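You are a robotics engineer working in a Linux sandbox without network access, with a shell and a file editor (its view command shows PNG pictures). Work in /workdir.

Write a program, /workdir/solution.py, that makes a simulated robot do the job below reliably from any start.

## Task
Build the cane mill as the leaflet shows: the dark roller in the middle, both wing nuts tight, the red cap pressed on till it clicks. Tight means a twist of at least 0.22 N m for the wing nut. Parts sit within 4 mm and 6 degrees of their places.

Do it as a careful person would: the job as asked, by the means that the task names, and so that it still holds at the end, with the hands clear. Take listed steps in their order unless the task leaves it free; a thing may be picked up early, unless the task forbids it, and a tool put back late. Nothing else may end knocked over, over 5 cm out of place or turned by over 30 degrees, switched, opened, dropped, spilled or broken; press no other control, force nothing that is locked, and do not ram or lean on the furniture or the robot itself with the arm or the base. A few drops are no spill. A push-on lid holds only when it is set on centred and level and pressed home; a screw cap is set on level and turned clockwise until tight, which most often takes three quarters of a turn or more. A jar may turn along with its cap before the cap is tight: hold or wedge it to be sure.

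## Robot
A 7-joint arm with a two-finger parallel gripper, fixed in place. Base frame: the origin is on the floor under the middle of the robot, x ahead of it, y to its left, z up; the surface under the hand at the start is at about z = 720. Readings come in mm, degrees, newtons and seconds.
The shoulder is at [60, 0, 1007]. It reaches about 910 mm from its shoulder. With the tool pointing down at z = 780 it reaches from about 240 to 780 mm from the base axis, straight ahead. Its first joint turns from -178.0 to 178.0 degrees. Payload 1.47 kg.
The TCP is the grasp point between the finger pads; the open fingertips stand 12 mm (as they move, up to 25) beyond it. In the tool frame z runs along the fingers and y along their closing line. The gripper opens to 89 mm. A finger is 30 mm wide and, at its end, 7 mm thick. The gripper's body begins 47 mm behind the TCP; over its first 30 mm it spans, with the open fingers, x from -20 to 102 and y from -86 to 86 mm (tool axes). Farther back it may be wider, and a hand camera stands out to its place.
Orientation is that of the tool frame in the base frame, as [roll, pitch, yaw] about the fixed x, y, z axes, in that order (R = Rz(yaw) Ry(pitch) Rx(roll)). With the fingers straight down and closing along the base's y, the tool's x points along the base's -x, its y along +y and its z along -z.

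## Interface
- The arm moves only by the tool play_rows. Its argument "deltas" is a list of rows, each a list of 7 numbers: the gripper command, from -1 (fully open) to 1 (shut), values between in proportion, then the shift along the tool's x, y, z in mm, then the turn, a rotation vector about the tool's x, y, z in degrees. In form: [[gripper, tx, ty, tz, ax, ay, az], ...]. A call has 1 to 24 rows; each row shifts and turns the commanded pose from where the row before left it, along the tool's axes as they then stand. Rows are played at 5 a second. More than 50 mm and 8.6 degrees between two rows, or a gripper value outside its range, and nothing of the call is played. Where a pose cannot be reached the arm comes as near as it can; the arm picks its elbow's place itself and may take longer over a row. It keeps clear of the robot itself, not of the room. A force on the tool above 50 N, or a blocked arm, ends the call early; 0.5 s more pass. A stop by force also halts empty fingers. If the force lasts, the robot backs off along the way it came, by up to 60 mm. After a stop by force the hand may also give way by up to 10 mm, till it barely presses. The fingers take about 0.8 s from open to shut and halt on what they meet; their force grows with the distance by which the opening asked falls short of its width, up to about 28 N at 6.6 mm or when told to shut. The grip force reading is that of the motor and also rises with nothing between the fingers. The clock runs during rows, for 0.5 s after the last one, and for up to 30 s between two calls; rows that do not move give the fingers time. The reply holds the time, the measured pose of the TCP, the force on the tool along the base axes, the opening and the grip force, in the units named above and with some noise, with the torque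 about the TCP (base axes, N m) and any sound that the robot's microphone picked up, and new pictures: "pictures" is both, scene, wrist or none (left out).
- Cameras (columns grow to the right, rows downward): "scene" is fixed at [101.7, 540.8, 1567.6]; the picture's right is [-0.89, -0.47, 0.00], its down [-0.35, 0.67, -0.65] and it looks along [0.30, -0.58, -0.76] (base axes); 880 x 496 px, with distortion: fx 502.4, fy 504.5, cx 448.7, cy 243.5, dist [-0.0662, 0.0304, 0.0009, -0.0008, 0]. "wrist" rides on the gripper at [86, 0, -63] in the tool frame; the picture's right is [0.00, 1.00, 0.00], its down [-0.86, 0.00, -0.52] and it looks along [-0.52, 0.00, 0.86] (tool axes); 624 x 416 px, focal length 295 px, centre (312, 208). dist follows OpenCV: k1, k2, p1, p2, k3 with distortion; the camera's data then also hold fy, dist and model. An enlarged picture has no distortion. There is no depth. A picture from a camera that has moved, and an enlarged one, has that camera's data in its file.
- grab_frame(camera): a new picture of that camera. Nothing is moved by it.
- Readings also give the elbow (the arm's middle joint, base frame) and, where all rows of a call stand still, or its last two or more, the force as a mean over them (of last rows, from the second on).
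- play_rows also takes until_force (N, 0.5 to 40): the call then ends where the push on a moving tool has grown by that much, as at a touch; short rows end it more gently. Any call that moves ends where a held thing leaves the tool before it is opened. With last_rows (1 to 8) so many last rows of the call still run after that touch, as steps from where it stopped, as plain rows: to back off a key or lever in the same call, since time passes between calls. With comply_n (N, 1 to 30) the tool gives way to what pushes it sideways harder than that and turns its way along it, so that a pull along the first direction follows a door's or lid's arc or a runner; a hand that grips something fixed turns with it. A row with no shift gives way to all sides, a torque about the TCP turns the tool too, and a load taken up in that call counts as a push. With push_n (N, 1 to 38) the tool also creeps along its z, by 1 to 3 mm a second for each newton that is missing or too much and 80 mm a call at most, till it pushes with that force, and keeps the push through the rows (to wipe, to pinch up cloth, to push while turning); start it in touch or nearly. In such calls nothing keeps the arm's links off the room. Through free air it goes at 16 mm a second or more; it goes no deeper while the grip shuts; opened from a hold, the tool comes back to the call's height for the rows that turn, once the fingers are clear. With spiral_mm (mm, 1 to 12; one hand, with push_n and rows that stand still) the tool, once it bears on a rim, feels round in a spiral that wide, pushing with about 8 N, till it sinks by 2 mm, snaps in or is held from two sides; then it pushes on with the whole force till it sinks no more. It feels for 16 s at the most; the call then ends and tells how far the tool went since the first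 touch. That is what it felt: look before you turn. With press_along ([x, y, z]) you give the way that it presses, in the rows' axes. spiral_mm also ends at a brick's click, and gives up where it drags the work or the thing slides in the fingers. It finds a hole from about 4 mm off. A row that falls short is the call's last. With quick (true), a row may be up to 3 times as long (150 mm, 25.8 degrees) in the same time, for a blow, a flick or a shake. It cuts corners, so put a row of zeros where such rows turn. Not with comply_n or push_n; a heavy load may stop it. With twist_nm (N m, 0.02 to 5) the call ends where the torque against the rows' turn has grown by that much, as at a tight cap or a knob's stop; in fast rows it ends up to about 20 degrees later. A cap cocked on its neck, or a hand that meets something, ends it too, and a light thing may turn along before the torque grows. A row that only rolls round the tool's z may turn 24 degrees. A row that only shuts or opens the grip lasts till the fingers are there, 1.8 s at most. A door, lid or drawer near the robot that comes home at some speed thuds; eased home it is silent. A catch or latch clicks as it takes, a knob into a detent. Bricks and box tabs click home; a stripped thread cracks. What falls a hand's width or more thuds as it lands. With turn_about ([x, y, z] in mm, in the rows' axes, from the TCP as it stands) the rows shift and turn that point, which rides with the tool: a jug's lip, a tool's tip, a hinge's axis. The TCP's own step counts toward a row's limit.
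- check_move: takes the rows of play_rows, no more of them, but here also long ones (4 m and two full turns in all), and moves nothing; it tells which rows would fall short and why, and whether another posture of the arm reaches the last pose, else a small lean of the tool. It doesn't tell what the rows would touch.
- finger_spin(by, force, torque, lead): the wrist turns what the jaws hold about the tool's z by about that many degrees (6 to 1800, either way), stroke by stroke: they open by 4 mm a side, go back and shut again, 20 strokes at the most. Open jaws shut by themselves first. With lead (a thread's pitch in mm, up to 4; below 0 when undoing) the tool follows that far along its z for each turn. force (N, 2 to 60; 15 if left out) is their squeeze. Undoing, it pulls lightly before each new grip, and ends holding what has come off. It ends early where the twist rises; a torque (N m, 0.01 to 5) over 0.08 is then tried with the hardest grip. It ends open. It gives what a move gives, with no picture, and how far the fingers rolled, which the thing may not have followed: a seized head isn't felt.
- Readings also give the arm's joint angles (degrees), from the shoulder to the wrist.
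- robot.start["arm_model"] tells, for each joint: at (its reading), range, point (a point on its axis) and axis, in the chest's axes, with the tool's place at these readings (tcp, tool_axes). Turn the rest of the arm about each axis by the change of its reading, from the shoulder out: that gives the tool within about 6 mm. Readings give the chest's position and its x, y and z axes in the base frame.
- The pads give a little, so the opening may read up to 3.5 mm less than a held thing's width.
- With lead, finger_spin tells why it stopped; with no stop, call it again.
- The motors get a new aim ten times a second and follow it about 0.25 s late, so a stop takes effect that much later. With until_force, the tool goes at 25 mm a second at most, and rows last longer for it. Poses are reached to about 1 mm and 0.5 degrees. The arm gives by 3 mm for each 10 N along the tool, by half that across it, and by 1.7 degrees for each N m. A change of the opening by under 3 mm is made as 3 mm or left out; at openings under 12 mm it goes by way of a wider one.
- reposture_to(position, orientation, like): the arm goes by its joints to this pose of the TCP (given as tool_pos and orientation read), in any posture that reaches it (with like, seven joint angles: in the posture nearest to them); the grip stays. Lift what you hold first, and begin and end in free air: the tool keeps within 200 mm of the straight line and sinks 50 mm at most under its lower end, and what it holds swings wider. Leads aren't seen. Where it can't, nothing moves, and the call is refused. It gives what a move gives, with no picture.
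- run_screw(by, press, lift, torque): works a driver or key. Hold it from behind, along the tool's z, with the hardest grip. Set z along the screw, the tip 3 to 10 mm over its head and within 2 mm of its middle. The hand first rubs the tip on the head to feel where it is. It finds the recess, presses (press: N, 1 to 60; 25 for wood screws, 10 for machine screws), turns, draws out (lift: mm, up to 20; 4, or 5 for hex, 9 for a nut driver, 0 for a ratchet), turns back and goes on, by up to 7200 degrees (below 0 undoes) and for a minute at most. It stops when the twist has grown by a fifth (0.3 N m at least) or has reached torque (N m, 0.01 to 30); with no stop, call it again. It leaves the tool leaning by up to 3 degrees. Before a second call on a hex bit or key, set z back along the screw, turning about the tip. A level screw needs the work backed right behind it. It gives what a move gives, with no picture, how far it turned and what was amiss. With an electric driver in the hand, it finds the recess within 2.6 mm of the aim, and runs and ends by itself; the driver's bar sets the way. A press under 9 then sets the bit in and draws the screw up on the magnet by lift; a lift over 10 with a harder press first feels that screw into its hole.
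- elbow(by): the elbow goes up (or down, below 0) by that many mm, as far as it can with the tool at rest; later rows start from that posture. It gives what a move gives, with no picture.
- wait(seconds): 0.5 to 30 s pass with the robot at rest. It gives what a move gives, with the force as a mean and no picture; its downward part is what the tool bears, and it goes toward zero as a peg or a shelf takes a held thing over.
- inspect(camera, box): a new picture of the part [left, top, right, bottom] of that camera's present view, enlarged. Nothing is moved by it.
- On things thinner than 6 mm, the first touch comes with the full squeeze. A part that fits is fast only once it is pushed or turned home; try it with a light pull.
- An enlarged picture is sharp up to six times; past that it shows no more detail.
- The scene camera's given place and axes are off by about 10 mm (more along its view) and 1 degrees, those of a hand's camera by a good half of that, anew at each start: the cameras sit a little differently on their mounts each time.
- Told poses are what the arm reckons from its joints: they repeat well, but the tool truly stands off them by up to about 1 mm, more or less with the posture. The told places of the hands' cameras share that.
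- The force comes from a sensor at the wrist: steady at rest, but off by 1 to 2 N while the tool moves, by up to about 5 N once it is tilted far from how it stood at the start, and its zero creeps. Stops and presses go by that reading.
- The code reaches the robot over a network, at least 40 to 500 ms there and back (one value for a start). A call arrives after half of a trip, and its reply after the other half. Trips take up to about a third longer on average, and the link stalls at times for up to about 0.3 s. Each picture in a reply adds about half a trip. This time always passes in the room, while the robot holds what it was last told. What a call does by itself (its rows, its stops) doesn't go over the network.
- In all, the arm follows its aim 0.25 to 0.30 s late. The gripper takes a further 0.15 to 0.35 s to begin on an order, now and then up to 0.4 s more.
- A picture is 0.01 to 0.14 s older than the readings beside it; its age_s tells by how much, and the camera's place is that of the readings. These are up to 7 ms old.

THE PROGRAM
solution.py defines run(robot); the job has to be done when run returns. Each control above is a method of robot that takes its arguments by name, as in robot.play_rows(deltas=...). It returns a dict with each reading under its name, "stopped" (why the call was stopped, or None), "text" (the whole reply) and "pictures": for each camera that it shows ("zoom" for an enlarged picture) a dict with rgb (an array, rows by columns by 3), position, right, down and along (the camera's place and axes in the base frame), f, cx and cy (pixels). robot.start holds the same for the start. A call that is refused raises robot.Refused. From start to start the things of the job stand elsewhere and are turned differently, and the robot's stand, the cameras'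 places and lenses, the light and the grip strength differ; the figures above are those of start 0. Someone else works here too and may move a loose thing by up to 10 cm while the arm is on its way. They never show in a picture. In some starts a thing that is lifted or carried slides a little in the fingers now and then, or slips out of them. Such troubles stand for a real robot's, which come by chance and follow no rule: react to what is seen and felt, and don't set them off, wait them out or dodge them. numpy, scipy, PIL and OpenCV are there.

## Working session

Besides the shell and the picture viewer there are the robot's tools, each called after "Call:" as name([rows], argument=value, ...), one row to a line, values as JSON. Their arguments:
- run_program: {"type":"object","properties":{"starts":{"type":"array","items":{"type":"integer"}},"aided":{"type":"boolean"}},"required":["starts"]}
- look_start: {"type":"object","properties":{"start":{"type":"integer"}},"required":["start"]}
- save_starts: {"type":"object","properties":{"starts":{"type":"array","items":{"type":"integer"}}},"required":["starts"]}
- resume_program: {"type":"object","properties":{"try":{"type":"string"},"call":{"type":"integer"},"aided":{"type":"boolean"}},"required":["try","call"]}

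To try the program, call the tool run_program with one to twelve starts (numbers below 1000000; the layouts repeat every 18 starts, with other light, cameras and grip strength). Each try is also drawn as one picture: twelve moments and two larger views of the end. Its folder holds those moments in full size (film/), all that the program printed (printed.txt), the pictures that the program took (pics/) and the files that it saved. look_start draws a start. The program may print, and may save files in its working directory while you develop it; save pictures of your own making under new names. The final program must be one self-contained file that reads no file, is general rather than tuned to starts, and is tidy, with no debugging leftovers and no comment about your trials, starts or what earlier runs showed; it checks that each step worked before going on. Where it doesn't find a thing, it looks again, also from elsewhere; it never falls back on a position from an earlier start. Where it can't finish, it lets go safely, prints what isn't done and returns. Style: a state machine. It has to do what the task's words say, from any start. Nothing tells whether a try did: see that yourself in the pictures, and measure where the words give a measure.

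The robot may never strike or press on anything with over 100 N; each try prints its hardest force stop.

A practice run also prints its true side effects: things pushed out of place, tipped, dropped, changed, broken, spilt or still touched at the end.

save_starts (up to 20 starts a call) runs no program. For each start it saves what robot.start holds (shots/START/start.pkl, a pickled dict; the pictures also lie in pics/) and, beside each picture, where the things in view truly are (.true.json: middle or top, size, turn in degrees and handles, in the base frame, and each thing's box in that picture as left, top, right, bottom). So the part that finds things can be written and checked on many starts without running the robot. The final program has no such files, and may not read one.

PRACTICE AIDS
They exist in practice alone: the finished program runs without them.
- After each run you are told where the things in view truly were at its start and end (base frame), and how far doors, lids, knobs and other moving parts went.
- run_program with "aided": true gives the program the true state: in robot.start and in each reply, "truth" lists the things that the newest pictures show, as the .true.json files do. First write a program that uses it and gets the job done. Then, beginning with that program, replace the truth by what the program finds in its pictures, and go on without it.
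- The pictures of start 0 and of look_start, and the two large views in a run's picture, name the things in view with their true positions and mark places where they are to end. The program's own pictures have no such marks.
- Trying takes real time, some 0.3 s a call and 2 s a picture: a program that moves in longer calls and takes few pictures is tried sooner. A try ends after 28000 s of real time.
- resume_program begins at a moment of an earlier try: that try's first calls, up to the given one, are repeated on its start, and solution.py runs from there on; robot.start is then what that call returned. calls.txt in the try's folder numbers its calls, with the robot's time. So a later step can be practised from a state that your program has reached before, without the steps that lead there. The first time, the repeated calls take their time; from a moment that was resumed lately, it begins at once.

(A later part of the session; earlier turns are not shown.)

View /tmp/a.png

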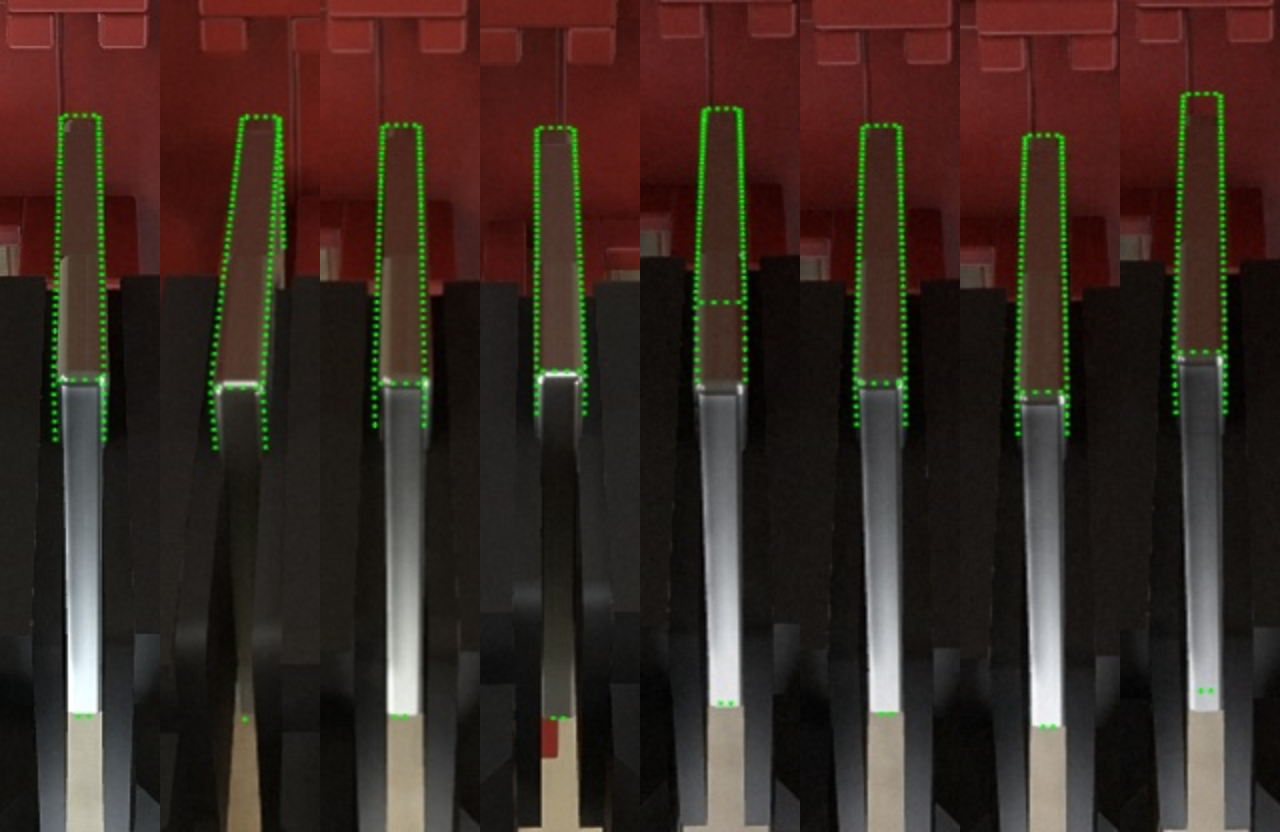

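```bash
cd /workdir/dev; ls; wc -l src/*; cat /tmp/t.py
```

```text
build.py
caltest.py
dbuild.py
ed.py
exp
f.sh
findtest.py
he0.pkl
lib.py
m.py
mini.py
mont.py
orth.py
plantest.py
searchtest.py
seats.sh
shapefit.py
showv.py
src
survey
tk.py
v.sh
views0.pkl
views1.pkl
   255 src/10_geometry.py
    99 src/20_shapes.py
   126 src/25_kinds.py
   214 src/30_vision.py
   336 src/35_finding.py
   203 src/40_arm.py
   300 src/45_planning.py
   539 src/50_job.py
  2072 total
exec(open('/workdir/dev/lib.py').read())
import types
for run,c in (('026_start34',74),('026_start34',88),('026_start34',102),('026_start34',142),('026_start21',74),('026_start22',74),('026_start33',74),('026_start20',74)):
    c=[int(os.path.basename(f)[3:7]) for f in sorted(glob.glob(f'/workdir/runs/{run}/ov_*strainer*'))][1] if '34' not in run else c
    d=snap_before(run,c); j=fake_job(d); t=j.world.all(STRAINERS)[0]; v=pic_view(run,c,d['he'],4.0); h=holds(STRAINERS)[0]
    j.arm=types.SimpleNamespace(look_at=lambda *a:v,tool=v.tool); j.plan=Plan(t,h,None,0,None,0); j.grasp=inverse(h.tool); j.refit_grasp()
    ch=j.grasp@h.tool; print(run,c,apply(j.grasp,(0,0,0))-apply(inverse(h.tool),(0,0,0)),turn_of(ch[:3,:3])); 
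    draw(v,*t.body,name=f'/tmp/o{run}{c}.jpg')
```

```bash
cd /workdir/dev; cat src/10_geometry* src/20_shapes* src/25_kinds*
```

```text
import enum
import functools
import itertools
from dataclasses import dataclass

import cv2
import numpy as np
from scipy import ndimage
from scipy.optimize import least_squares
from scipy.spatial import cKDTree
from scipy.spatial.transform import Rotation


class Trouble(Exception):
    """A step did not work out."""


# --------------------------------------------------------------------------------------
# Poses (4 x 4 matrices, mm and degrees) and solid shapes
# --------------------------------------------------------------------------------------

X, Y, UP = np.eye(3)


def wrap(angle, period=360.0):
    return (angle + period / 2) % period - period / 2


def unit(v):
    v = np.asarray(v, float)
    return v / np.maximum(np.linalg.norm(v, axis=-1, keepdims=True), 1e-9)


def heading(v):
    return float(np.degrees(np.arctan2(v[1], v[0])))


def angle_between(a, b):
    return float(np.degrees(np.arccos(np.clip(unit(a) @ unit(b), -1, 1))))


def turn(rotvec):
    return Rotation.from_rotvec(np.asarray(rotvec, float), degrees=True).as_matrix()


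def turn_of(R):
    return Rotation.from_matrix(R).as_rotvec(degrees=True)


def pose(p=(0, 0, 0), R=None, yaw=0.0):
    T = np.eye(4)
    T[:3, :3] = turn(UP * yaw) if R is None else R
    T[:3, 3] = p
    return T


def inverse(T):
    return pose(-T[:3, :3].T @ T[:3, 3], T[:3, :3].T)


def apply(T, points):
    return np.asarray(points, float) @ T[:3, :3].T + T[:3, 3]


def shifted(T, by):
    return pose(T[:3, 3] + by, T[:3, :3])


def turned(T, rotvec, about):
    """The pose T turned about a point, both given in T's parent frame."""
    R = turn(rotvec)
    return pose(about + R @ (T[:3, 3] - about), R @ T[:3, :3])


def sphere(count):
    """Directions spread evenly over the sphere."""
    z, a = np.linspace(-1, 1, 2 * count + 1)[1::2], np.arange(count) * np.pi * (3 - np.sqrt(5))
    return np.c_[np.sqrt(1 - z * z) * np.cos(a), np.sqrt(1 - z * z) * np.sin(a), z]


def circle(r, x=0.0, y=0.0, sides=32):
    a = np.arange(sides) * 2 * np.pi / sides
    return np.c_[x + r * np.cos(a), y + r * np.sin(a)]


def rect(x0, x1, y0, y1):
    (x0, x1), (y0, y1) = sorted((x0, x1)), sorted((y0, y1))
    return np.array([[x0, y0], [x1, y0], [x1, y1], [x0, y1]], float)


def square(side):
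    return rect(-side / 2, side / 2, -side / 2, side / 2)


def side_normals(outline):
    d = unit(np.roll(outline, -1, 0) - outline)
    return np.c_[d[:, 1], -d[:, 0], np.zeros(len(d))]


class Solid:
    """A convex, anticlockwise outline drawn out along z, with or without a through hole."""

    def __init__(self, outline, z0, z1, paint, hole=None, frame=np.eye(4)):
        self.outline, self.z0, self.z1 = np.asarray(outline, float), z0, z1
        self.paint, self.hole, self.frame = paint, hole, frame
        self.corners = apply(frame, [(*p, z) for z in (z0, z1) for p in self.outline])
        self.faces = self._planes(self.outline, [(0, 0, 1, z1), (0, 0, -1, -z0)])
        self.hole_faces = None if hole is None else self._planes(hole, [])

    def _planes(self, outline, ends):
        n = side_normals(outline)
        planes = np.array([*np.c_[n, np.sum(n[:, :2] * outline, 1)], *ends])
        n = planes[:, :3] @ self.frame[:3, :3].T
        return n, planes[:, 3] + n @ self.frame[:3, 3]

    def edges(self, spacing):
        """Samples on the edges: rows of point, direction, both faces' normals, sharpness."""
        rows = []
        for outline, sign in ((self.outline, 1), (self.hole, -1)):
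            if outline is None:
                continue
            normals, sharp = sign * side_normals(outline), len(outline) < 12
            for i, (a, b) in enumerate(zip(outline, np.roll(outline, -1, 0))):
                lines = [((*a, self.z1), (*b, self.z1), UP, True),
                         ((*a, self.z0), (*b, self.z0), -UP, True)]
                if sign > 0:
                    lines.append(((*a, self.z0), (*a, self.z1), normals[i - 1], sharp))
                for start, end, other, is_sharp in lines:
                    run = np.subtract(end, start)
                    count = max(1, int(round(np.linalg.norm(run) / spacing)))
                    for t in (np.arange(count) + 0.5) / count:
                        rows.append([*(start + t * run), *unit(run), *normals[i], *other, is_sharp])
        rows = np.array(rows, float)
        for k in range(0, 12, 3):
            rows[:, k:k + 3] = rows[:, k:k + 3] @ self.frame[:3, :3].T
        rows[:, :3] += self.frame[:3, 3]
        return rows

    def blocks(self, points, eye):
        """Which of the points this solid hides from the eye."""
        rays = unit(eye - points)

        def span(normals, offsets):
            rate = rays @ normals.T
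            rate[np.abs(rate) < 1e-9] = 1e-9
            t = (offsets - points @ normals.T) / rate
            return np.where(rate < 0, t, -1e9).max(1), np.where(rate > 0, t, 1e9).min(1)

        enter, leave = span(*self.faces)
        enter = np.maximum(enter, 0.0)
        leave = np.minimum(leave, np.linalg.norm(eye - points, axis=1))
        through = leave - enter
        if self.hole is not None:
            h0, h1 = span(*self.hole_faces)
            through -= np.maximum(0.0, np.minimum(leave, h1) - np.maximum(enter, h0))
        return through > 0.8

    def distance(self, points):
        """Distance of the points from the solid with its hole filled; below 0 inside."""
        d = points @ self.faces[0].T - self.faces[1]
        side, end = d[:, :-2].max(1), d[:, -2:].max(1)
        return np.where((side > 0) & (end > 0), np.hypot(side, end), np.maximum(side, end))


def box(x0, x1, y0, y1, z0, z1, paint):
    return Solid(rect(x0, x1, y0, y1), z0, z1, paint)


def disc(r, z0, z1, paint, bore=None, x=0.0, y=0.0):
    return Solid(circle(r, x, y), z0, z1, paint, None if bore is None else circle(bore, x, y))


class Shape:
    """A rigid thing made of solids."""

    def __init__(self, solids, spacing=2.0):
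        self.solids, self.spacing = solids, spacing
        self.corners = np.vstack([s.corners for s in solids])
        self.middle = (self.corners.min(0) + self.corners.max(0)) / 2
        self.radius = float(np.linalg.norm(self.corners - self.middle, axis=1).max())

    def edges(self):
        """The solids' edge samples, less those that lie in a joint between two solids."""
        rows = np.vstack([s.edges(self.spacing) for s in self.solids])
        p, n1, n2 = rows[:, :3], rows[:, 6:9], rows[:, 9:12]
        free = [self.distance(p + 0.3 * (a * n1 + b * n2), holes=True) > 0
                for a, b in ((1, 1), (1, -1), (-1, 1))]
        seam = free[0] & (free[1] != free[2]) | ~free[0] & ~free[1] & ~free[2]
        return rows[~seam | (rows[:, 12] == 0) & free[0]]

    def samples(self):
        """Points a few mm apart on the edges."""
        points = self.edges[:, :3]
        return points[np.unique(np.round(points / 3.5), axis=0, return_index=True)[1]]

    def nearest(self, points, most):
        """The least distance of the points from the shape, counted up to most."""
        half = np.ptp(self.corners, axis=0) / 2
        points = points[np.all(np.abs(points - self.middle) < half + most, axis=1)]
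        return min(most, self.distance(points).min()) if len(points) else most

    def distance(self, points, holes=False):
        nearest = np.full(len(points), 1e9)
        for s in self.solids:
            d = s.distance(points)
            if holes and s.hole is not None:
                d = np.maximum(d, -(points @ s.hole_faces[0].T - s.hole_faces[1]).max(1))
            nearest = np.minimum(nearest, d)
        return nearest

    def hides(self, points, eye):
        rays = unit(eye - points)
        near = np.linalg.norm(np.cross(self.middle - points, rays), axis=1) < self.radius
        hidden = np.zeros(len(points), bool)
        for s in self.solids:
            todo = np.flatnonzero(near & ~hidden)
            if not len(todo):
                break
            hidden[todo] = s.blocks(points[todo], eye)
        return hidden

    def seen_edges(self, eye):
        """Indices of the edge samples that show from the eye (in the shape's own frame)."""
        e = self.edges
        rays = eye - e[:, :3]
        a, b = np.sum(rays * e[:, 6:9], 1) > 0, np.sum(rays * e[:, 9:12], 1) > 0
        index = np.flatnonzero(np.where(e[:, 12] > 0, a | b, a != b))
        lifted = e[index, :3] + 0.1 * (e[index, 6:9] + e[index, 9:12])
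        return index[~self.hides(lifted, eye)]

    def sketches(self):
        """Directions to look from, and for each a few of the edge samples that show from there."""
        directions = sphere(300)
        seen = [self.seen_edges(self.middle + 400 * d) for d in directions]
        return cKDTree(directions), self.edges[[s[np.linspace(0, len(s) - 1, 70).astype(int)] for s in seen], :6]


def gap(a, b, most):
    """The distance between two bodies, each a (shape, pose), counted up to most."""
    (first, second), T = (a[0], b[0]), inverse(b[1]) @ a[1]
    if np.linalg.norm(apply(T, first.middle) - second.middle) > first.radius + second.radius + most:
        return most
    return min(second.nearest(apply(T, first.samples), most),
               first.nearest(apply(inverse(T), second.samples), most))


def heights(body):
    """The lowest and the highest level of a body."""
    z = apply(body[1], body[0].corners)[:, 2]
    return z.min(), z.max()


# --------------------------------------------------------------------------------------
# The kit, the hand and what else stands on the table
# --------------------------------------------------------------------------------------

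TABLE = 720.0
SOCKET_PITCH, STUD_Y, SLOT_X = 51.0, 106.0, -49.5
FLOOR, BOSS = 25.7, 44.2        # the levels of the base's tray and of the bosses in it
SIDES = (1, -1)


def base_shape():
    """x points away from the spout, y along the row of sockets."""
    solids = [box(-62, 62, -150, 150, 0, 12.5, "plate"), box(-52, 52, -130, 130, 12.5, FLOOR, "red"),
              box(47, 52, -130, 130, FLOOR, 40.7, "red"), box(-87, -52, -22, 22, 22.7, FLOOR, "red")]
    solids += [disc(18, FLOOR, BOSS, "red", bore=11, y=k * SOCKET_PITCH) for k in (-1, 0, 1)]
    for s in SIDES:
        solids += [box(-52, 47, s * 125, s * 130, FLOOR, 40.7, "red"),
                   box(-52, -47, s * 28, s * 125, FLOOR, 40.7, "red"),
                   box(-87, -57.9, s * 18, s * 22, FLOOR, 34.7, "red"),
                   box(SLOT_X - 8.4, SLOT_X + 8.4, s * 22.8, s * 28, FLOOR, 46.7, "red"),
                   box(SLOT_X - 8.4, SLOT_X - 2.6, s * 18, s * 22.8, FLOOR, 46.7, "red"),
                   box(SLOT_X + 2.6, SLOT_X + 8.4, s * 18, s * 22.8, FLOOR, 46.7, "red"),
                   disc(14, FLOOR, BOSS, "red", y=s * STUD_Y), disc(4, BOSS, 142.7, "steel", y=s * STUD_Y)]
    return Shape(solids)


def roller_shape(paint, square_top, pin_top=None):
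    solids = [disc(24, 22, 82, paint), disc(7, 0, 22, "steel"), disc(7, 82, 107, "steel"),
              Solid(square(9.6), 107, square_top, "steel")]
    return Shape(solids + ([disc(3.4, square_top, pin_top, "steel")] if pin_top else []), 1.5)


def beam_shape():
    return Shape([disc(21, 0, 12, "red", bore=11, x=k * SOCKET_PITCH) for k in (-1, 0, 1)]
                 + [disc(15, 0, 12, "red", bore=4.5, x=s * STUD_Y) for s in SIDES]
                 + [box(s * a, s * b, -13.7, 13.7, 0, 12, "red")
                    for s in SIDES for a, b in ((15, 36), (66, 100))])


def gear_shape():
    tooth = [(18.9, -3.5), (25, -2.7), (28.7, -1.2), (28.7, 1.2), (25, 2.7), (18.9, 3.5)]
    return Shape([Solid(circle(19.9), 0, 11.6, "yellow", square(10.2)),
                  Solid(circle(13.4), 11.6, 22, "yellow", square(10.2))]
                 + [Solid(tooth, 0, 11.6, "yellow", frame=pose(yaw=30 * k)) for k in range(12)], 1.5)


def nut_shape():
    wing = [(7, 2.6), (16.6, 7.8), (21.6, 17), (21, 22), (18.7, 24.3), (12.4, 24.2), (7, 12.4)]
    return Shape([disc(9.3, 0, 12.8, "steel", bore=4.2)]
                 + [Solid(wing, -2.5, 2.5, "steel", frame=pose(yaw=a) @ pose(R=turn(X * 90)))
                    for a in (0, 180)], 1.0)


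BASE, BEAM, GEAR, NUT = base_shape(), beam_shape(), gear_shape(), nut_shape()
KING, PALE = roller_shape("dark", 145, 156), roller_shape("wood", 132)
SHAFTS = {roller: Shape(roller.solids[2:], 0.7) for roller in (KING, PALE)}
BUSH = Shape([disc(15.9, 14.4, 23, "brass", bore=7.9), disc(10.2, 0, 14.4, "brass", bore=7.3)], 1.2)
PILLAR = Shape([disc(12.4, 0, 75, "black", bore=5.0)], 1.5)
CAP = Shape([disc(10.3, 0, 10, "red", bore=3.4), disc(10.3, 10, 12.5, "red")], 1.0)
STRAINER = Shape([box(-22.5, 22.5, -1.95, 1.95, 0, 38, "steel")], 1.0)
CRANK = Shape([Solid(square(24), 0, 16, "black", square(10.2)), box(12, 82, -8.6, 8.6, 7, 15, "black"),
               disc(11, 0, 16, "black", x=88), disc(10.8, 16, 60, "wood", x=88)], 1.5)
HOLDER = Shape([Solid(rect(-32, 32, -18, 18), 0, 16.3, "wood", rect(-24, 24, -3, 3))])
RACK = Shape([Solid(rect(-35, 35, y - 39 + 2 * (y < 0), y + 39 - 2 * (y > 0)), 0, 28, "wood",
                    circle(7.2, 0, y)) for y in (-78, 0, 78)], 3.0)
LEAFLET = Shape([Solid(rect(0, 302, -208, 208), -3, 0, "paper", frame=pose((0, 0, 8), turn(Y * -60)))], 6.0)
ROBOT_COLUMN = Shape([disc(70, 500, 1090, "paper", x=60)], 10.0)

NOMINAL_HAND_EYE = pose((86.0, 0.0, -63.7), turn((0, -31.14, 0)) @ turn((0, 0, 90)))


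def fingertip(opening):
    """How far the fingertips stand beyond the TCP."""
    return float(np.sqrt(55.0 ** 2 - (opening / 2 - 9.0) ** 2) - 29.9)


@functools.lru_cache(maxsize=64)
def finger_shape(opening, grown=0.0):
    """Both fingers, in the tool's frame."""
    tip, inner = fingertip(opening), opening / 2
    return Shape([solid for s in SIDES for solid in (
        box(-15 - grown, 15 + grown, s * (inner - grown), s * (inner + 7 + grown),
            tip - 40, tip + grown, "black"),
        box(-9 - grown, 9 + grown, s * (inner + 4), s * (inner + 14 + grown),
            tip - 45, tip - 6, "black"),
        box(-15 - grown, 15 + grown, s * (inner + 2), s * (inner + 36), tip - 70, tip - 38, "black"))])


@functools.lru_cache(maxsize=64)
def hand_shape(opening):
    """The hand behind the fingers: knuckles, palm, body and camera."""
    inner = opening / 2
    knuckles = [box(-8, 8, s * (inner + 2), s * max(inner + 42, 56), -100, fingertip(opening) - 60, "black")
                for s in SIDES]
    return Shape(knuckles + [box(*limits, "black") for limits in (
        (-20, 20, -50, 50, -80, -47), (-38, 38, -50, 50, -160, -80), (-52, -27, -17, 17, -120, -80),
        (72, 106, -16, 16, -85, -50), (30, 85, -8, 8, -115, -70))], 4.0)


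@dataclass(frozen=True)
class Grip:
    """Where the pads can take a part: round a point, closing along the part's x or y."""
    at: tuple
    width: float
    bites: tuple            # how far the fingertips may reach past that point, best first
    across: tuple = (0, 1, 0)
    round: bool = False     # whether they may close along any other level line, too
    lifts: bool = True      # else the part would swing out of them, and may only be slid


@dataclass(frozen=True, eq=False)
class Kind:
    name: str
    shape: Shape
    count: int = 1
    period: int = 0         # the turn about its z after which it is the same; 0 if it is round
    rests: tuple = (np.eye(3),)     # how it may lie on the table; the usual way first
    grips: tuple = ()       # the first is the one to build it in with
    rights: float = 0.0     # a tilt from which it falls upright when it is let go
    reversible: bool = False        # whether it is the same upside down

    @property
    def paint(self):
        return self.shape.solids[0].paint


@dataclass(eq=False)
class Thing:
    kind: Kind
    pose: np.ndarray
    built_in: bool = False

    @property
    def body(self):
        return self.kind.shape, self.pose

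    @property
    def middle(self):
        return apply(self.pose, self.kind.shape.middle)

    @property
    def tilt(self):
        return angle_between(self.pose[:3, 2], UP)


def tilts(*angles, roll=0.0):
    return tuple(turn(X * angle) @ turn(UP * roll) for angle in angles)


def roller_kind(name, shape, count):
    return Kind(name, shape, count, 90, tilts(0, 90, 75, 60, 45),
                (Grip((0, 0, 122), 9.6, (13,)), Grip((0, 0, 60), 48, (12, 7), round=True)))


NUT_ROLL = 19.0         # how far a lying nut can roll before a wing meets the table

MILL = Kind("base", BASE, period=360)
STAND, SHEET = Kind("rack", RACK, period=180), Kind("leaflet", LEAFLET, period=360)
BLOCK = Kind("strainer holder", HOLDER, period=180)
STRAINERS = Kind("strainer", STRAINER, 1, 180, tilts(0, 90),
                 (Grip((0, 0, 30), 3.9, (14, 8)), Grip((0, 0, 30), 45, (9, 5, 0.7), (1, 0, 0))))
BUSHES = Kind("bush", BUSH, 6, 0, tilts(0, 180, 90, 68),
              (Grip((0, 0, 18.7), 31.8, (12.5, 8, 3), round=True), Grip((0, 0, 4), 20.4, (7, 4), round=True)))
KINGS, PALES = roller_kind("dark roller", KING, 1), roller_kind("pale roller", PALE, 2)
PILLARS = Kind("pillar", PILLAR, 2, 0, tilts(0, 90), (Grip((0, 0, 60), 24.8, (16, 11, 6), round=True),),
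               reversible=True)
BEAMS = Kind("head beam", BEAM, 1, 180, tilts(0, 90),
             (Grip((0, 0, 6), 42, (4, 1.5), round=True), Grip((0, 0, 6), 12, (4, -6), (0, 0, 1)),
              *(Grip((s * STUD_Y, 0, 6), 30, (4, 1.5), round=True, lifts=False) for s in SIDES)),
             rights=60, reversible=True)
NUTS = Kind("wing nut", NUT, 2, 180, tilts(90, 0, 118.5) + tilts(90, roll=NUT_ROLL) + tilts(90, roll=-NUT_ROLL),
            (Grip((0, 0, 19), 5, (4.5,)), Grip((0, 0, 19), 43, (8, 5, 3.3), (1, 0, 0)),
             *(Grip((0, 0, 19), 42.6, (8,), tuple(turn(UP * s * NUT_ROLL) @ X)) for s in SIDES),
             Grip((0, 0, 12.1), 24.3, (7, 4), (0, 0, 1))), rights=30)
GEARS = Kind("gear", GEAR, 3, 90, tilts(0, 180, 90),
             (Grip((0, 0, 18), 26.8, (5, 2), round=True), Grip((0, 0, 6), 57.4, (9, 4, 1.5), round=True)), rights=66)
CRANKS = Kind("crank", CRANK, 1, 360, tilts(0, 90, -90),
              (Grip((0, 0, 8), 24, (5.5,)), Grip((88, 0, 40), 21.6, (9, 5), round=True),
               Grip((0, 0, 8), 16, (9, 5), (0, 0, 1))))
CAPS = Kind("red cap", CAP, 1, 0, tilts(0, 90, 180),
            tuple(Grip((0, 0, z), 20.6, (5.5, 2), round=True) for z in (8.5, 3.5)), rights=45)
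PARTS = (GEARS, BEAMS, CRANKS, PILLARS, KINGS, PALES, BUSHES, CAPS, STRAINERS, NUTS)


def resting(shape, R, x=0.0, y=0.0, level=TABLE):
    """The pose of a shape that rests on a level, turned by R, with its middle over x, y."""
    middle = R @ shape.middle
    return pose((x - middle[0], y - middle[1], level - (shape.corners @ R[2]).min()), R)


@dataclass(frozen=True, eq=False)
class Step:
    """A step of the leaflet."""
    name: str
    kind: Kind
    place: np.ndarray       # in the base's frame
    entries: tuple          # the heights over its place at which the part meets a rim or a tip
    caught: float = 0.0     # if it goes over a roller's shaft: the height at which it guides that shaft
    release: float = 0.0    # the height at which the fingers have to let go of it
    pressed: float = 0.0    # if it is a push fit: the height from which it can be pressed home


def leaflet_steps():
    rows = (("middle", 0), ("left", 1), ("right", -1))

    def at(row, z):
        """Neighbouring gears mesh when their squares differ by half a tooth."""
        return pose((0, row * SOCKET_PITCH, z), yaw=15 * abs(row))

    return [
        Step("strainer", STRAINERS, pose((SLOT_X, 0, FLOOR), yaw=90), (21,)),
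        *(Step(f"{n} lower bush", BUSHES, at(k, 30.4), (14.4,), 0, 10, 14.6) for n, k in rows),
        *(Step(f"{n} roller", PALES if k else KINGS, at(k, 32.3), (22,)) for n, k in rows),
        *(Step(f"{n} pillar", PILLARS, pose((0, k * STUD_Y, BOSS)), (98,)) for n, k in rows[1:]),
        Step("head beam", BEAMS, pose((0, 0, 119.2), yaw=90), (68, 23)),
        *(Step(f"{n} upper bush", BUSHES, at(k, 117.5), (*((46.4,) if k else (70.4, 59.4)), 21.4, 14.4),
               30, 10, 14.6) for n, k in rows),
        *(Step(f"{n} wing nut", NUTS, pose((0, k * STUD_Y, 131.2)), (11.5,)) for n, k in rows[1:]),
        *(Step(f"{n} gear", GEARS, at(k, 140.5), (23.5, 11.6) if k else (47.5, 36.5), 15)
          for n, k in rows),
        Step("crank", CRANKS, pose((0, 0, 162.5), yaw=180), (25.5, 14.5), 5),
        Step("red cap", CAPS, pose((0, 0, 180.8)), (7.5,), pressed=6.5),
    ]
```

```bash
cd /workdir/dev; cat src/30_vision* 
```

```text
# --------------------------------------------------------------------------------------
# Pictures, and the fitting of shapes to their edges
# --------------------------------------------------------------------------------------

EDGE_STEP = 0.025       # slope of the tones per pixel that counts as half an edge


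def sample(image, uv):
    """Bilinear samples of an image at pixel places uv (..., 2)."""
    flat = uv.reshape(-1, 2).astype(np.float32)
    padded = np.resize(flat, (-(-len(flat) // 512) * 512, 2)).reshape(-1, 512, 2)
    values = cv2.remap(image, padded, None, cv2.INTER_LINEAR, borderMode=cv2.BORDER_REPLICATE)
    return values.reshape(padded.shape[0] * 512, -1)[:len(flat)].reshape(*uv.shape[:-1], -1)


class View:
    """A picture of the hand's camera, with the pose of the tool that took it."""

    def __init__(self, picture, hand_eye, opening):
        self.rgb = np.asarray(picture["rgb"])
        self.f = picture["f"]
        self.centre = np.array([picture["cx"], picture["cy"]]) - 0.5
        axes = np.c_[picture["right"], picture["down"], picture["along"]]
        told = pose(picture["position"], Rotation.from_matrix(axes).as_matrix())
        self.tool = told @ inverse(NOMINAL_HAND_EYE)
        self.hand_eye, self.opening = hand_eye, opening
        light = np.log(cv2.GaussianBlur(self.rgb.astype(np.float32), (0, 0), 0.9) + 14.0)
        r, g, b = cv2.split(light)
        self.tones = cv2.merge([(r + g + b) / 3, 1.5 * (r - g), 1.2 * (g - b)])
        self._ridges = {}

    @property
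    def camera(self):
        return self.tool @ self.hand_eye

    def pixels(self, in_camera):
        return self.centre + self.f * in_camera[..., :2] / np.maximum(in_camera[..., 2:], 1.0)

    def project(self, points):
        return self.pixels(apply(inverse(self.camera), points))

    def contains(self, uv, border=3):
        height, width = self.rgb.shape[:2]
        return np.all((uv > border) & (uv < (width - border, height - border)), axis=-1)

    def scale(self, point):
        """Pixels per mm at a point."""
        return self.f / max(apply(inverse(self.camera), point)[2], 30.0)

    def on_level(self, uv, z):
        """Where the rays through these pixels meet the level z."""
        rays = np.c_[(np.atleast_2d(uv) - self.centre) / self.f, np.ones(len(np.atleast_2d(uv)))]
        rays, eye = rays @ self.camera[:3, :3].T, self.camera[:3, 3]
        return eye + rays * ((z - eye[2]) / np.minimum(rays[:, 2:], -1e-3))

    def silhouette(self, shape, T, paint=None):
        """The pixels that a shape covers, or those of its solids that have this paint."""
        mask = np.zeros(self.rgb.shape[:2], np.uint8)
        for solid in shape.solids:
            if paint in (None, solid.paint):
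                uv = np.clip(self.project(apply(T, solid.corners)), -20000, 20000)
                cv2.fillConvexPoly(mask, cv2.convexHull(np.round(uv).astype(np.int32)), 1)
        return mask

    def hidden(self, points, others):
        """Which points the fingers or the other things, as (shape, pose) pairs, hide."""
        hidden = np.zeros(len(points), bool)
        for shape, T in [(finger_shape(self.opening, 1.0), self.tool), *others]:
            back = inverse(T)
            hidden |= shape.hides(apply(back, points), apply(back, self.camera[:3, 3]))
        return hidden

    def outline(self, shape, T, others=(), most=500):
        """Points and directions (in the shape's frame) of its edges that this view shows."""
        edges = shape.edges[shape.seen_edges(apply(inverse(T), self.camera[:3, 3]))]
        edges = edges[self.contains(self.project(apply(T, edges[:, :3])))]
        edges = edges[np.linspace(0, len(edges) - 1, min(most, len(edges))).astype(int)]
        edges = edges[~self.hidden(apply(T, edges[:, :3]), others)]
        return edges[:, :3], edges[:, 3:6]

    def shows(self, shape, T, others=()):
        """The share of a shape that is in the picture and not hidden by something else."""
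        points = apply(T, shape.samples[::max(1, len(shape.samples) // 40)])
        return float(np.mean(self.contains(self.project(points)) & ~self.hidden(points, others)))

    def normals(self, in_camera, directions):
        along = self.pixels(in_camera + 0.1 * directions) - self.pixels(in_camera)
        return unit(along)[..., ::-1] * (1, -1)

    def ridges(self, blur):
        """For eight directions, how much each pixel looks like an edge across it (0 to 255)."""
        blur = min((1, 2, 3, 4, 5, 6, 8, 10, 13, 17, 22), key=lambda b: abs(b - blur))
        if blur not in self._ridges:
            gx, gy = (cv2.Sobel(self.tones, -1, *d, scale=1 / 8) for d in ((1, 0), (0, 1)))
            xx, xy, yy = (gx * gx).sum(2), (gx * gy).sum(2), (gy * gy).sum(2)
            power = np.hypot(xx - yy, 2 * xy)
            strength, direction = power / (power + EDGE_STEP ** 2), np.arctan2(2 * xy, xx - yy)
            grow = cv2.getStructuringElement(cv2.MORPH_ELLIPSE, (blur | 1, blur | 1))
            layers = [np.uint8(255 * strength * np.maximum(np.cos(direction - k * np.pi / 4), 0) ** 2)
                      for k in range(8)]
            self._ridges[blur] = np.array([cv2.GaussianBlur(cv2.dilate(m, grow), (0, 0), blur / 2)
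                                           for m in layers])
        return self._ridges[blur]

    def edge_scores(self, points, directions, poses, blur):
        """For each pose, how well the outline lies on edges of the picture (0 to 1).

        Edges that only slide along themselves from pose to pose tell nothing, and count for little.
        """
        T = (inverse(self.camera) @ poses).astype(np.float32)
        R = T[:, :3, :3].transpose(0, 2, 1)
        at = points.astype(np.float32) @ R + T[:, None, :3, 3]
        uv, n = self.pixels(at), self.normals(at, directions.astype(np.float32) @ R)
        layer = np.round(np.arctan2(n[..., 1], n[..., 0]) * 8 / np.pi).astype(int) % 8
        inside = self.contains(uv, 1)
        u, v = np.moveaxis(np.round(uv * inside[..., None]).astype(int), -1, 0)
        telling = np.minimum(np.sum((uv - uv.mean(0)) * n, -1).std(0) / blur, 1) + 0.05
        return np.where(inside, self.ridges(blur)[layer, v, u] / 255, 0.2) @ telling / telling.sum()

    def nearest_edges(self, uv, n, reach):
        """Along each normal: the offset of the likeliest edge, and its strength (0 to 1)."""
        steps = np.arange(-int(2 * reach + 3), int(2 * reach + 3) + 1)
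        line = uv[:, None] + n[:, None] * steps[:, None]
        side = (n[:, ::-1] * (1.5, -1.5))[:, None]
        tones = sum(sample(self.tones, line + k * side) for k in (-1, 0, 1)) / 3
        slope = np.linalg.norm(tones[:, 2:] - tones[:, :-2], axis=2) / 2
        before, here, after = slope[:, :-2], slope[:, 1:-1], slope[:, 2:]
        peak = (here >= before) & (here > after)
        offset = steps[2:-2] + 0.5 * (before - after) / np.minimum(before - 2 * here + after, -1e-6)
        strength = peak * here ** 2 / (here ** 2 + EDGE_STEP ** 2)
        best = np.argmax(strength * here ** 0.25 * np.exp(-0.5 * (offset / reach) ** 2), axis=1)
        pick = np.arange(len(uv)), best
        return np.where(peak[pick], offset[pick], 0.0), strength[pick]


def settle_on_edges(sightings, spread, reach):
    """Find the unknowns that lay outlines on the pictures' edges.

    A sighting is (view, points, directions, place), where place(unknowns) gives the pose of
    the outline in the camera. The unknowns are expected within spread of zero, and the
    outlines within reach (mm) of their edges. Returns the unknowns and, for each sighting,
    the share of its outline that lies on an edge.
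    """
    spread = np.asarray(spread, float)
    unknowns, nudges = np.zeros(len(spread)), np.eye(len(spread)) * 0.01
    for now in np.r_[np.geomspace(max(reach, 0.3), 0.3, 6), 0.3, 0.3]:
        H, g, support = np.diag(spread ** -2), -unknowns / spread ** 2, []
        for view, points, directions, place in sightings:
            if len(points) < 5:
                support.append(0.0)
                continue
            T = place(unknowns)
            at = apply(T, points)
            uv, n = view.pixels(at), view.normals(at, directions @ T[:3, :3].T)
            scale = view.f / np.median(at[:, 2])
            width = max(now * scale, 1.2)
            offset, strength = view.nearest_edges(uv, n, width)
            J = np.array([np.sum((view.pixels(apply(place(unknowns + d), points)) - uv) * n, 1)
                          for d in nudges]).T / 0.01
            weight = strength / (1 + (offset / width) ** 2) ** 2
            weight *= min(1.0, 150 / len(points)) / width ** 2
            H, g = H + J.T @ (J * weight[:, None]), g + J.T @ (weight * offset)
            support.append(float(np.mean(strength * (np.abs(offset) < 1.5 * width))))
        unknowns = unknowns + np.linalg.solve(H, g)
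    return unknowns, support


def nudged(T, axes, about, six):
    """T shifted (mm) and turned (degrees) along the given axes, about a point."""
    return shifted(turned(T, axes @ six[3:], about), axes @ six[:3])


def fit_pose(views, shape, T, spread, others=(), reach=1.5, axes=np.eye(3), about=None):
    """Refine a pose; spread holds how far it may shift and turn along the axes."""
    free = np.flatnonzero(spread)
    about = apply(T, shape.middle) if about is None else about
    spreads = np.asarray(spread, float)[free]

    def moved(unknowns):
        return nudged(T, axes, about, np.eye(6)[:, free] @ unknowns)

    sightings = [(v, *v.outline(shape, T, others), lambda u, back=inverse(v.camera): back @ moved(u))
                 for v in views]
    unknowns, support = settle_on_edges(sightings, spreads, reach)
    counts = [len(s[1]) for s in sightings]
    return moved(unknowns), float(np.dot(support, counts) / max(sum(counts), 1))


def best_of(views, shape, T, poses, step, others=(), doubts=0.0):
    """Of poses near T that are a step (mm) apart: the best edge score less its doubt, and that pose."""
    total, count = np.zeros(len(poses)), 0
    for view in views:
        points, directions = view.outline(shape, T, others, most=200)
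        if len(points) > 10:
            blur = step * view.scale(apply(T, shape.middle))
            total += len(points) * view.edge_scores(points, directions, np.asarray(poses), blur)
            count += len(points)
    scores = total / max(count, 1) - doubts
    return (scores.max(), poses[scores.argmax()]) if count else (0.0, T)


def search_pose(views, shape, T, span, step, turns=(0.0,), others=(), axis=UP):
    """The best pose on a level grid round T, turned about an axis by one of some angles."""
    ticks = np.arange(-np.ceil(span / step), np.ceil(span / step) + 1) * step
    shifts = np.array([(x, y, 0) for x in ticks for y in ticks if np.hypot(x, y) <= span + step])
    found = []
    for angle in turns:
        start = turned(T, axis * angle, apply(T, shape.middle))
        poses = np.repeat(start[None], len(shifts), 0)
        poses[:, :3, 3] += shifts
        found.append(best_of(views, shape, start, poses, step, others))
    return max(found, key=lambda f: f[0])[1]
```

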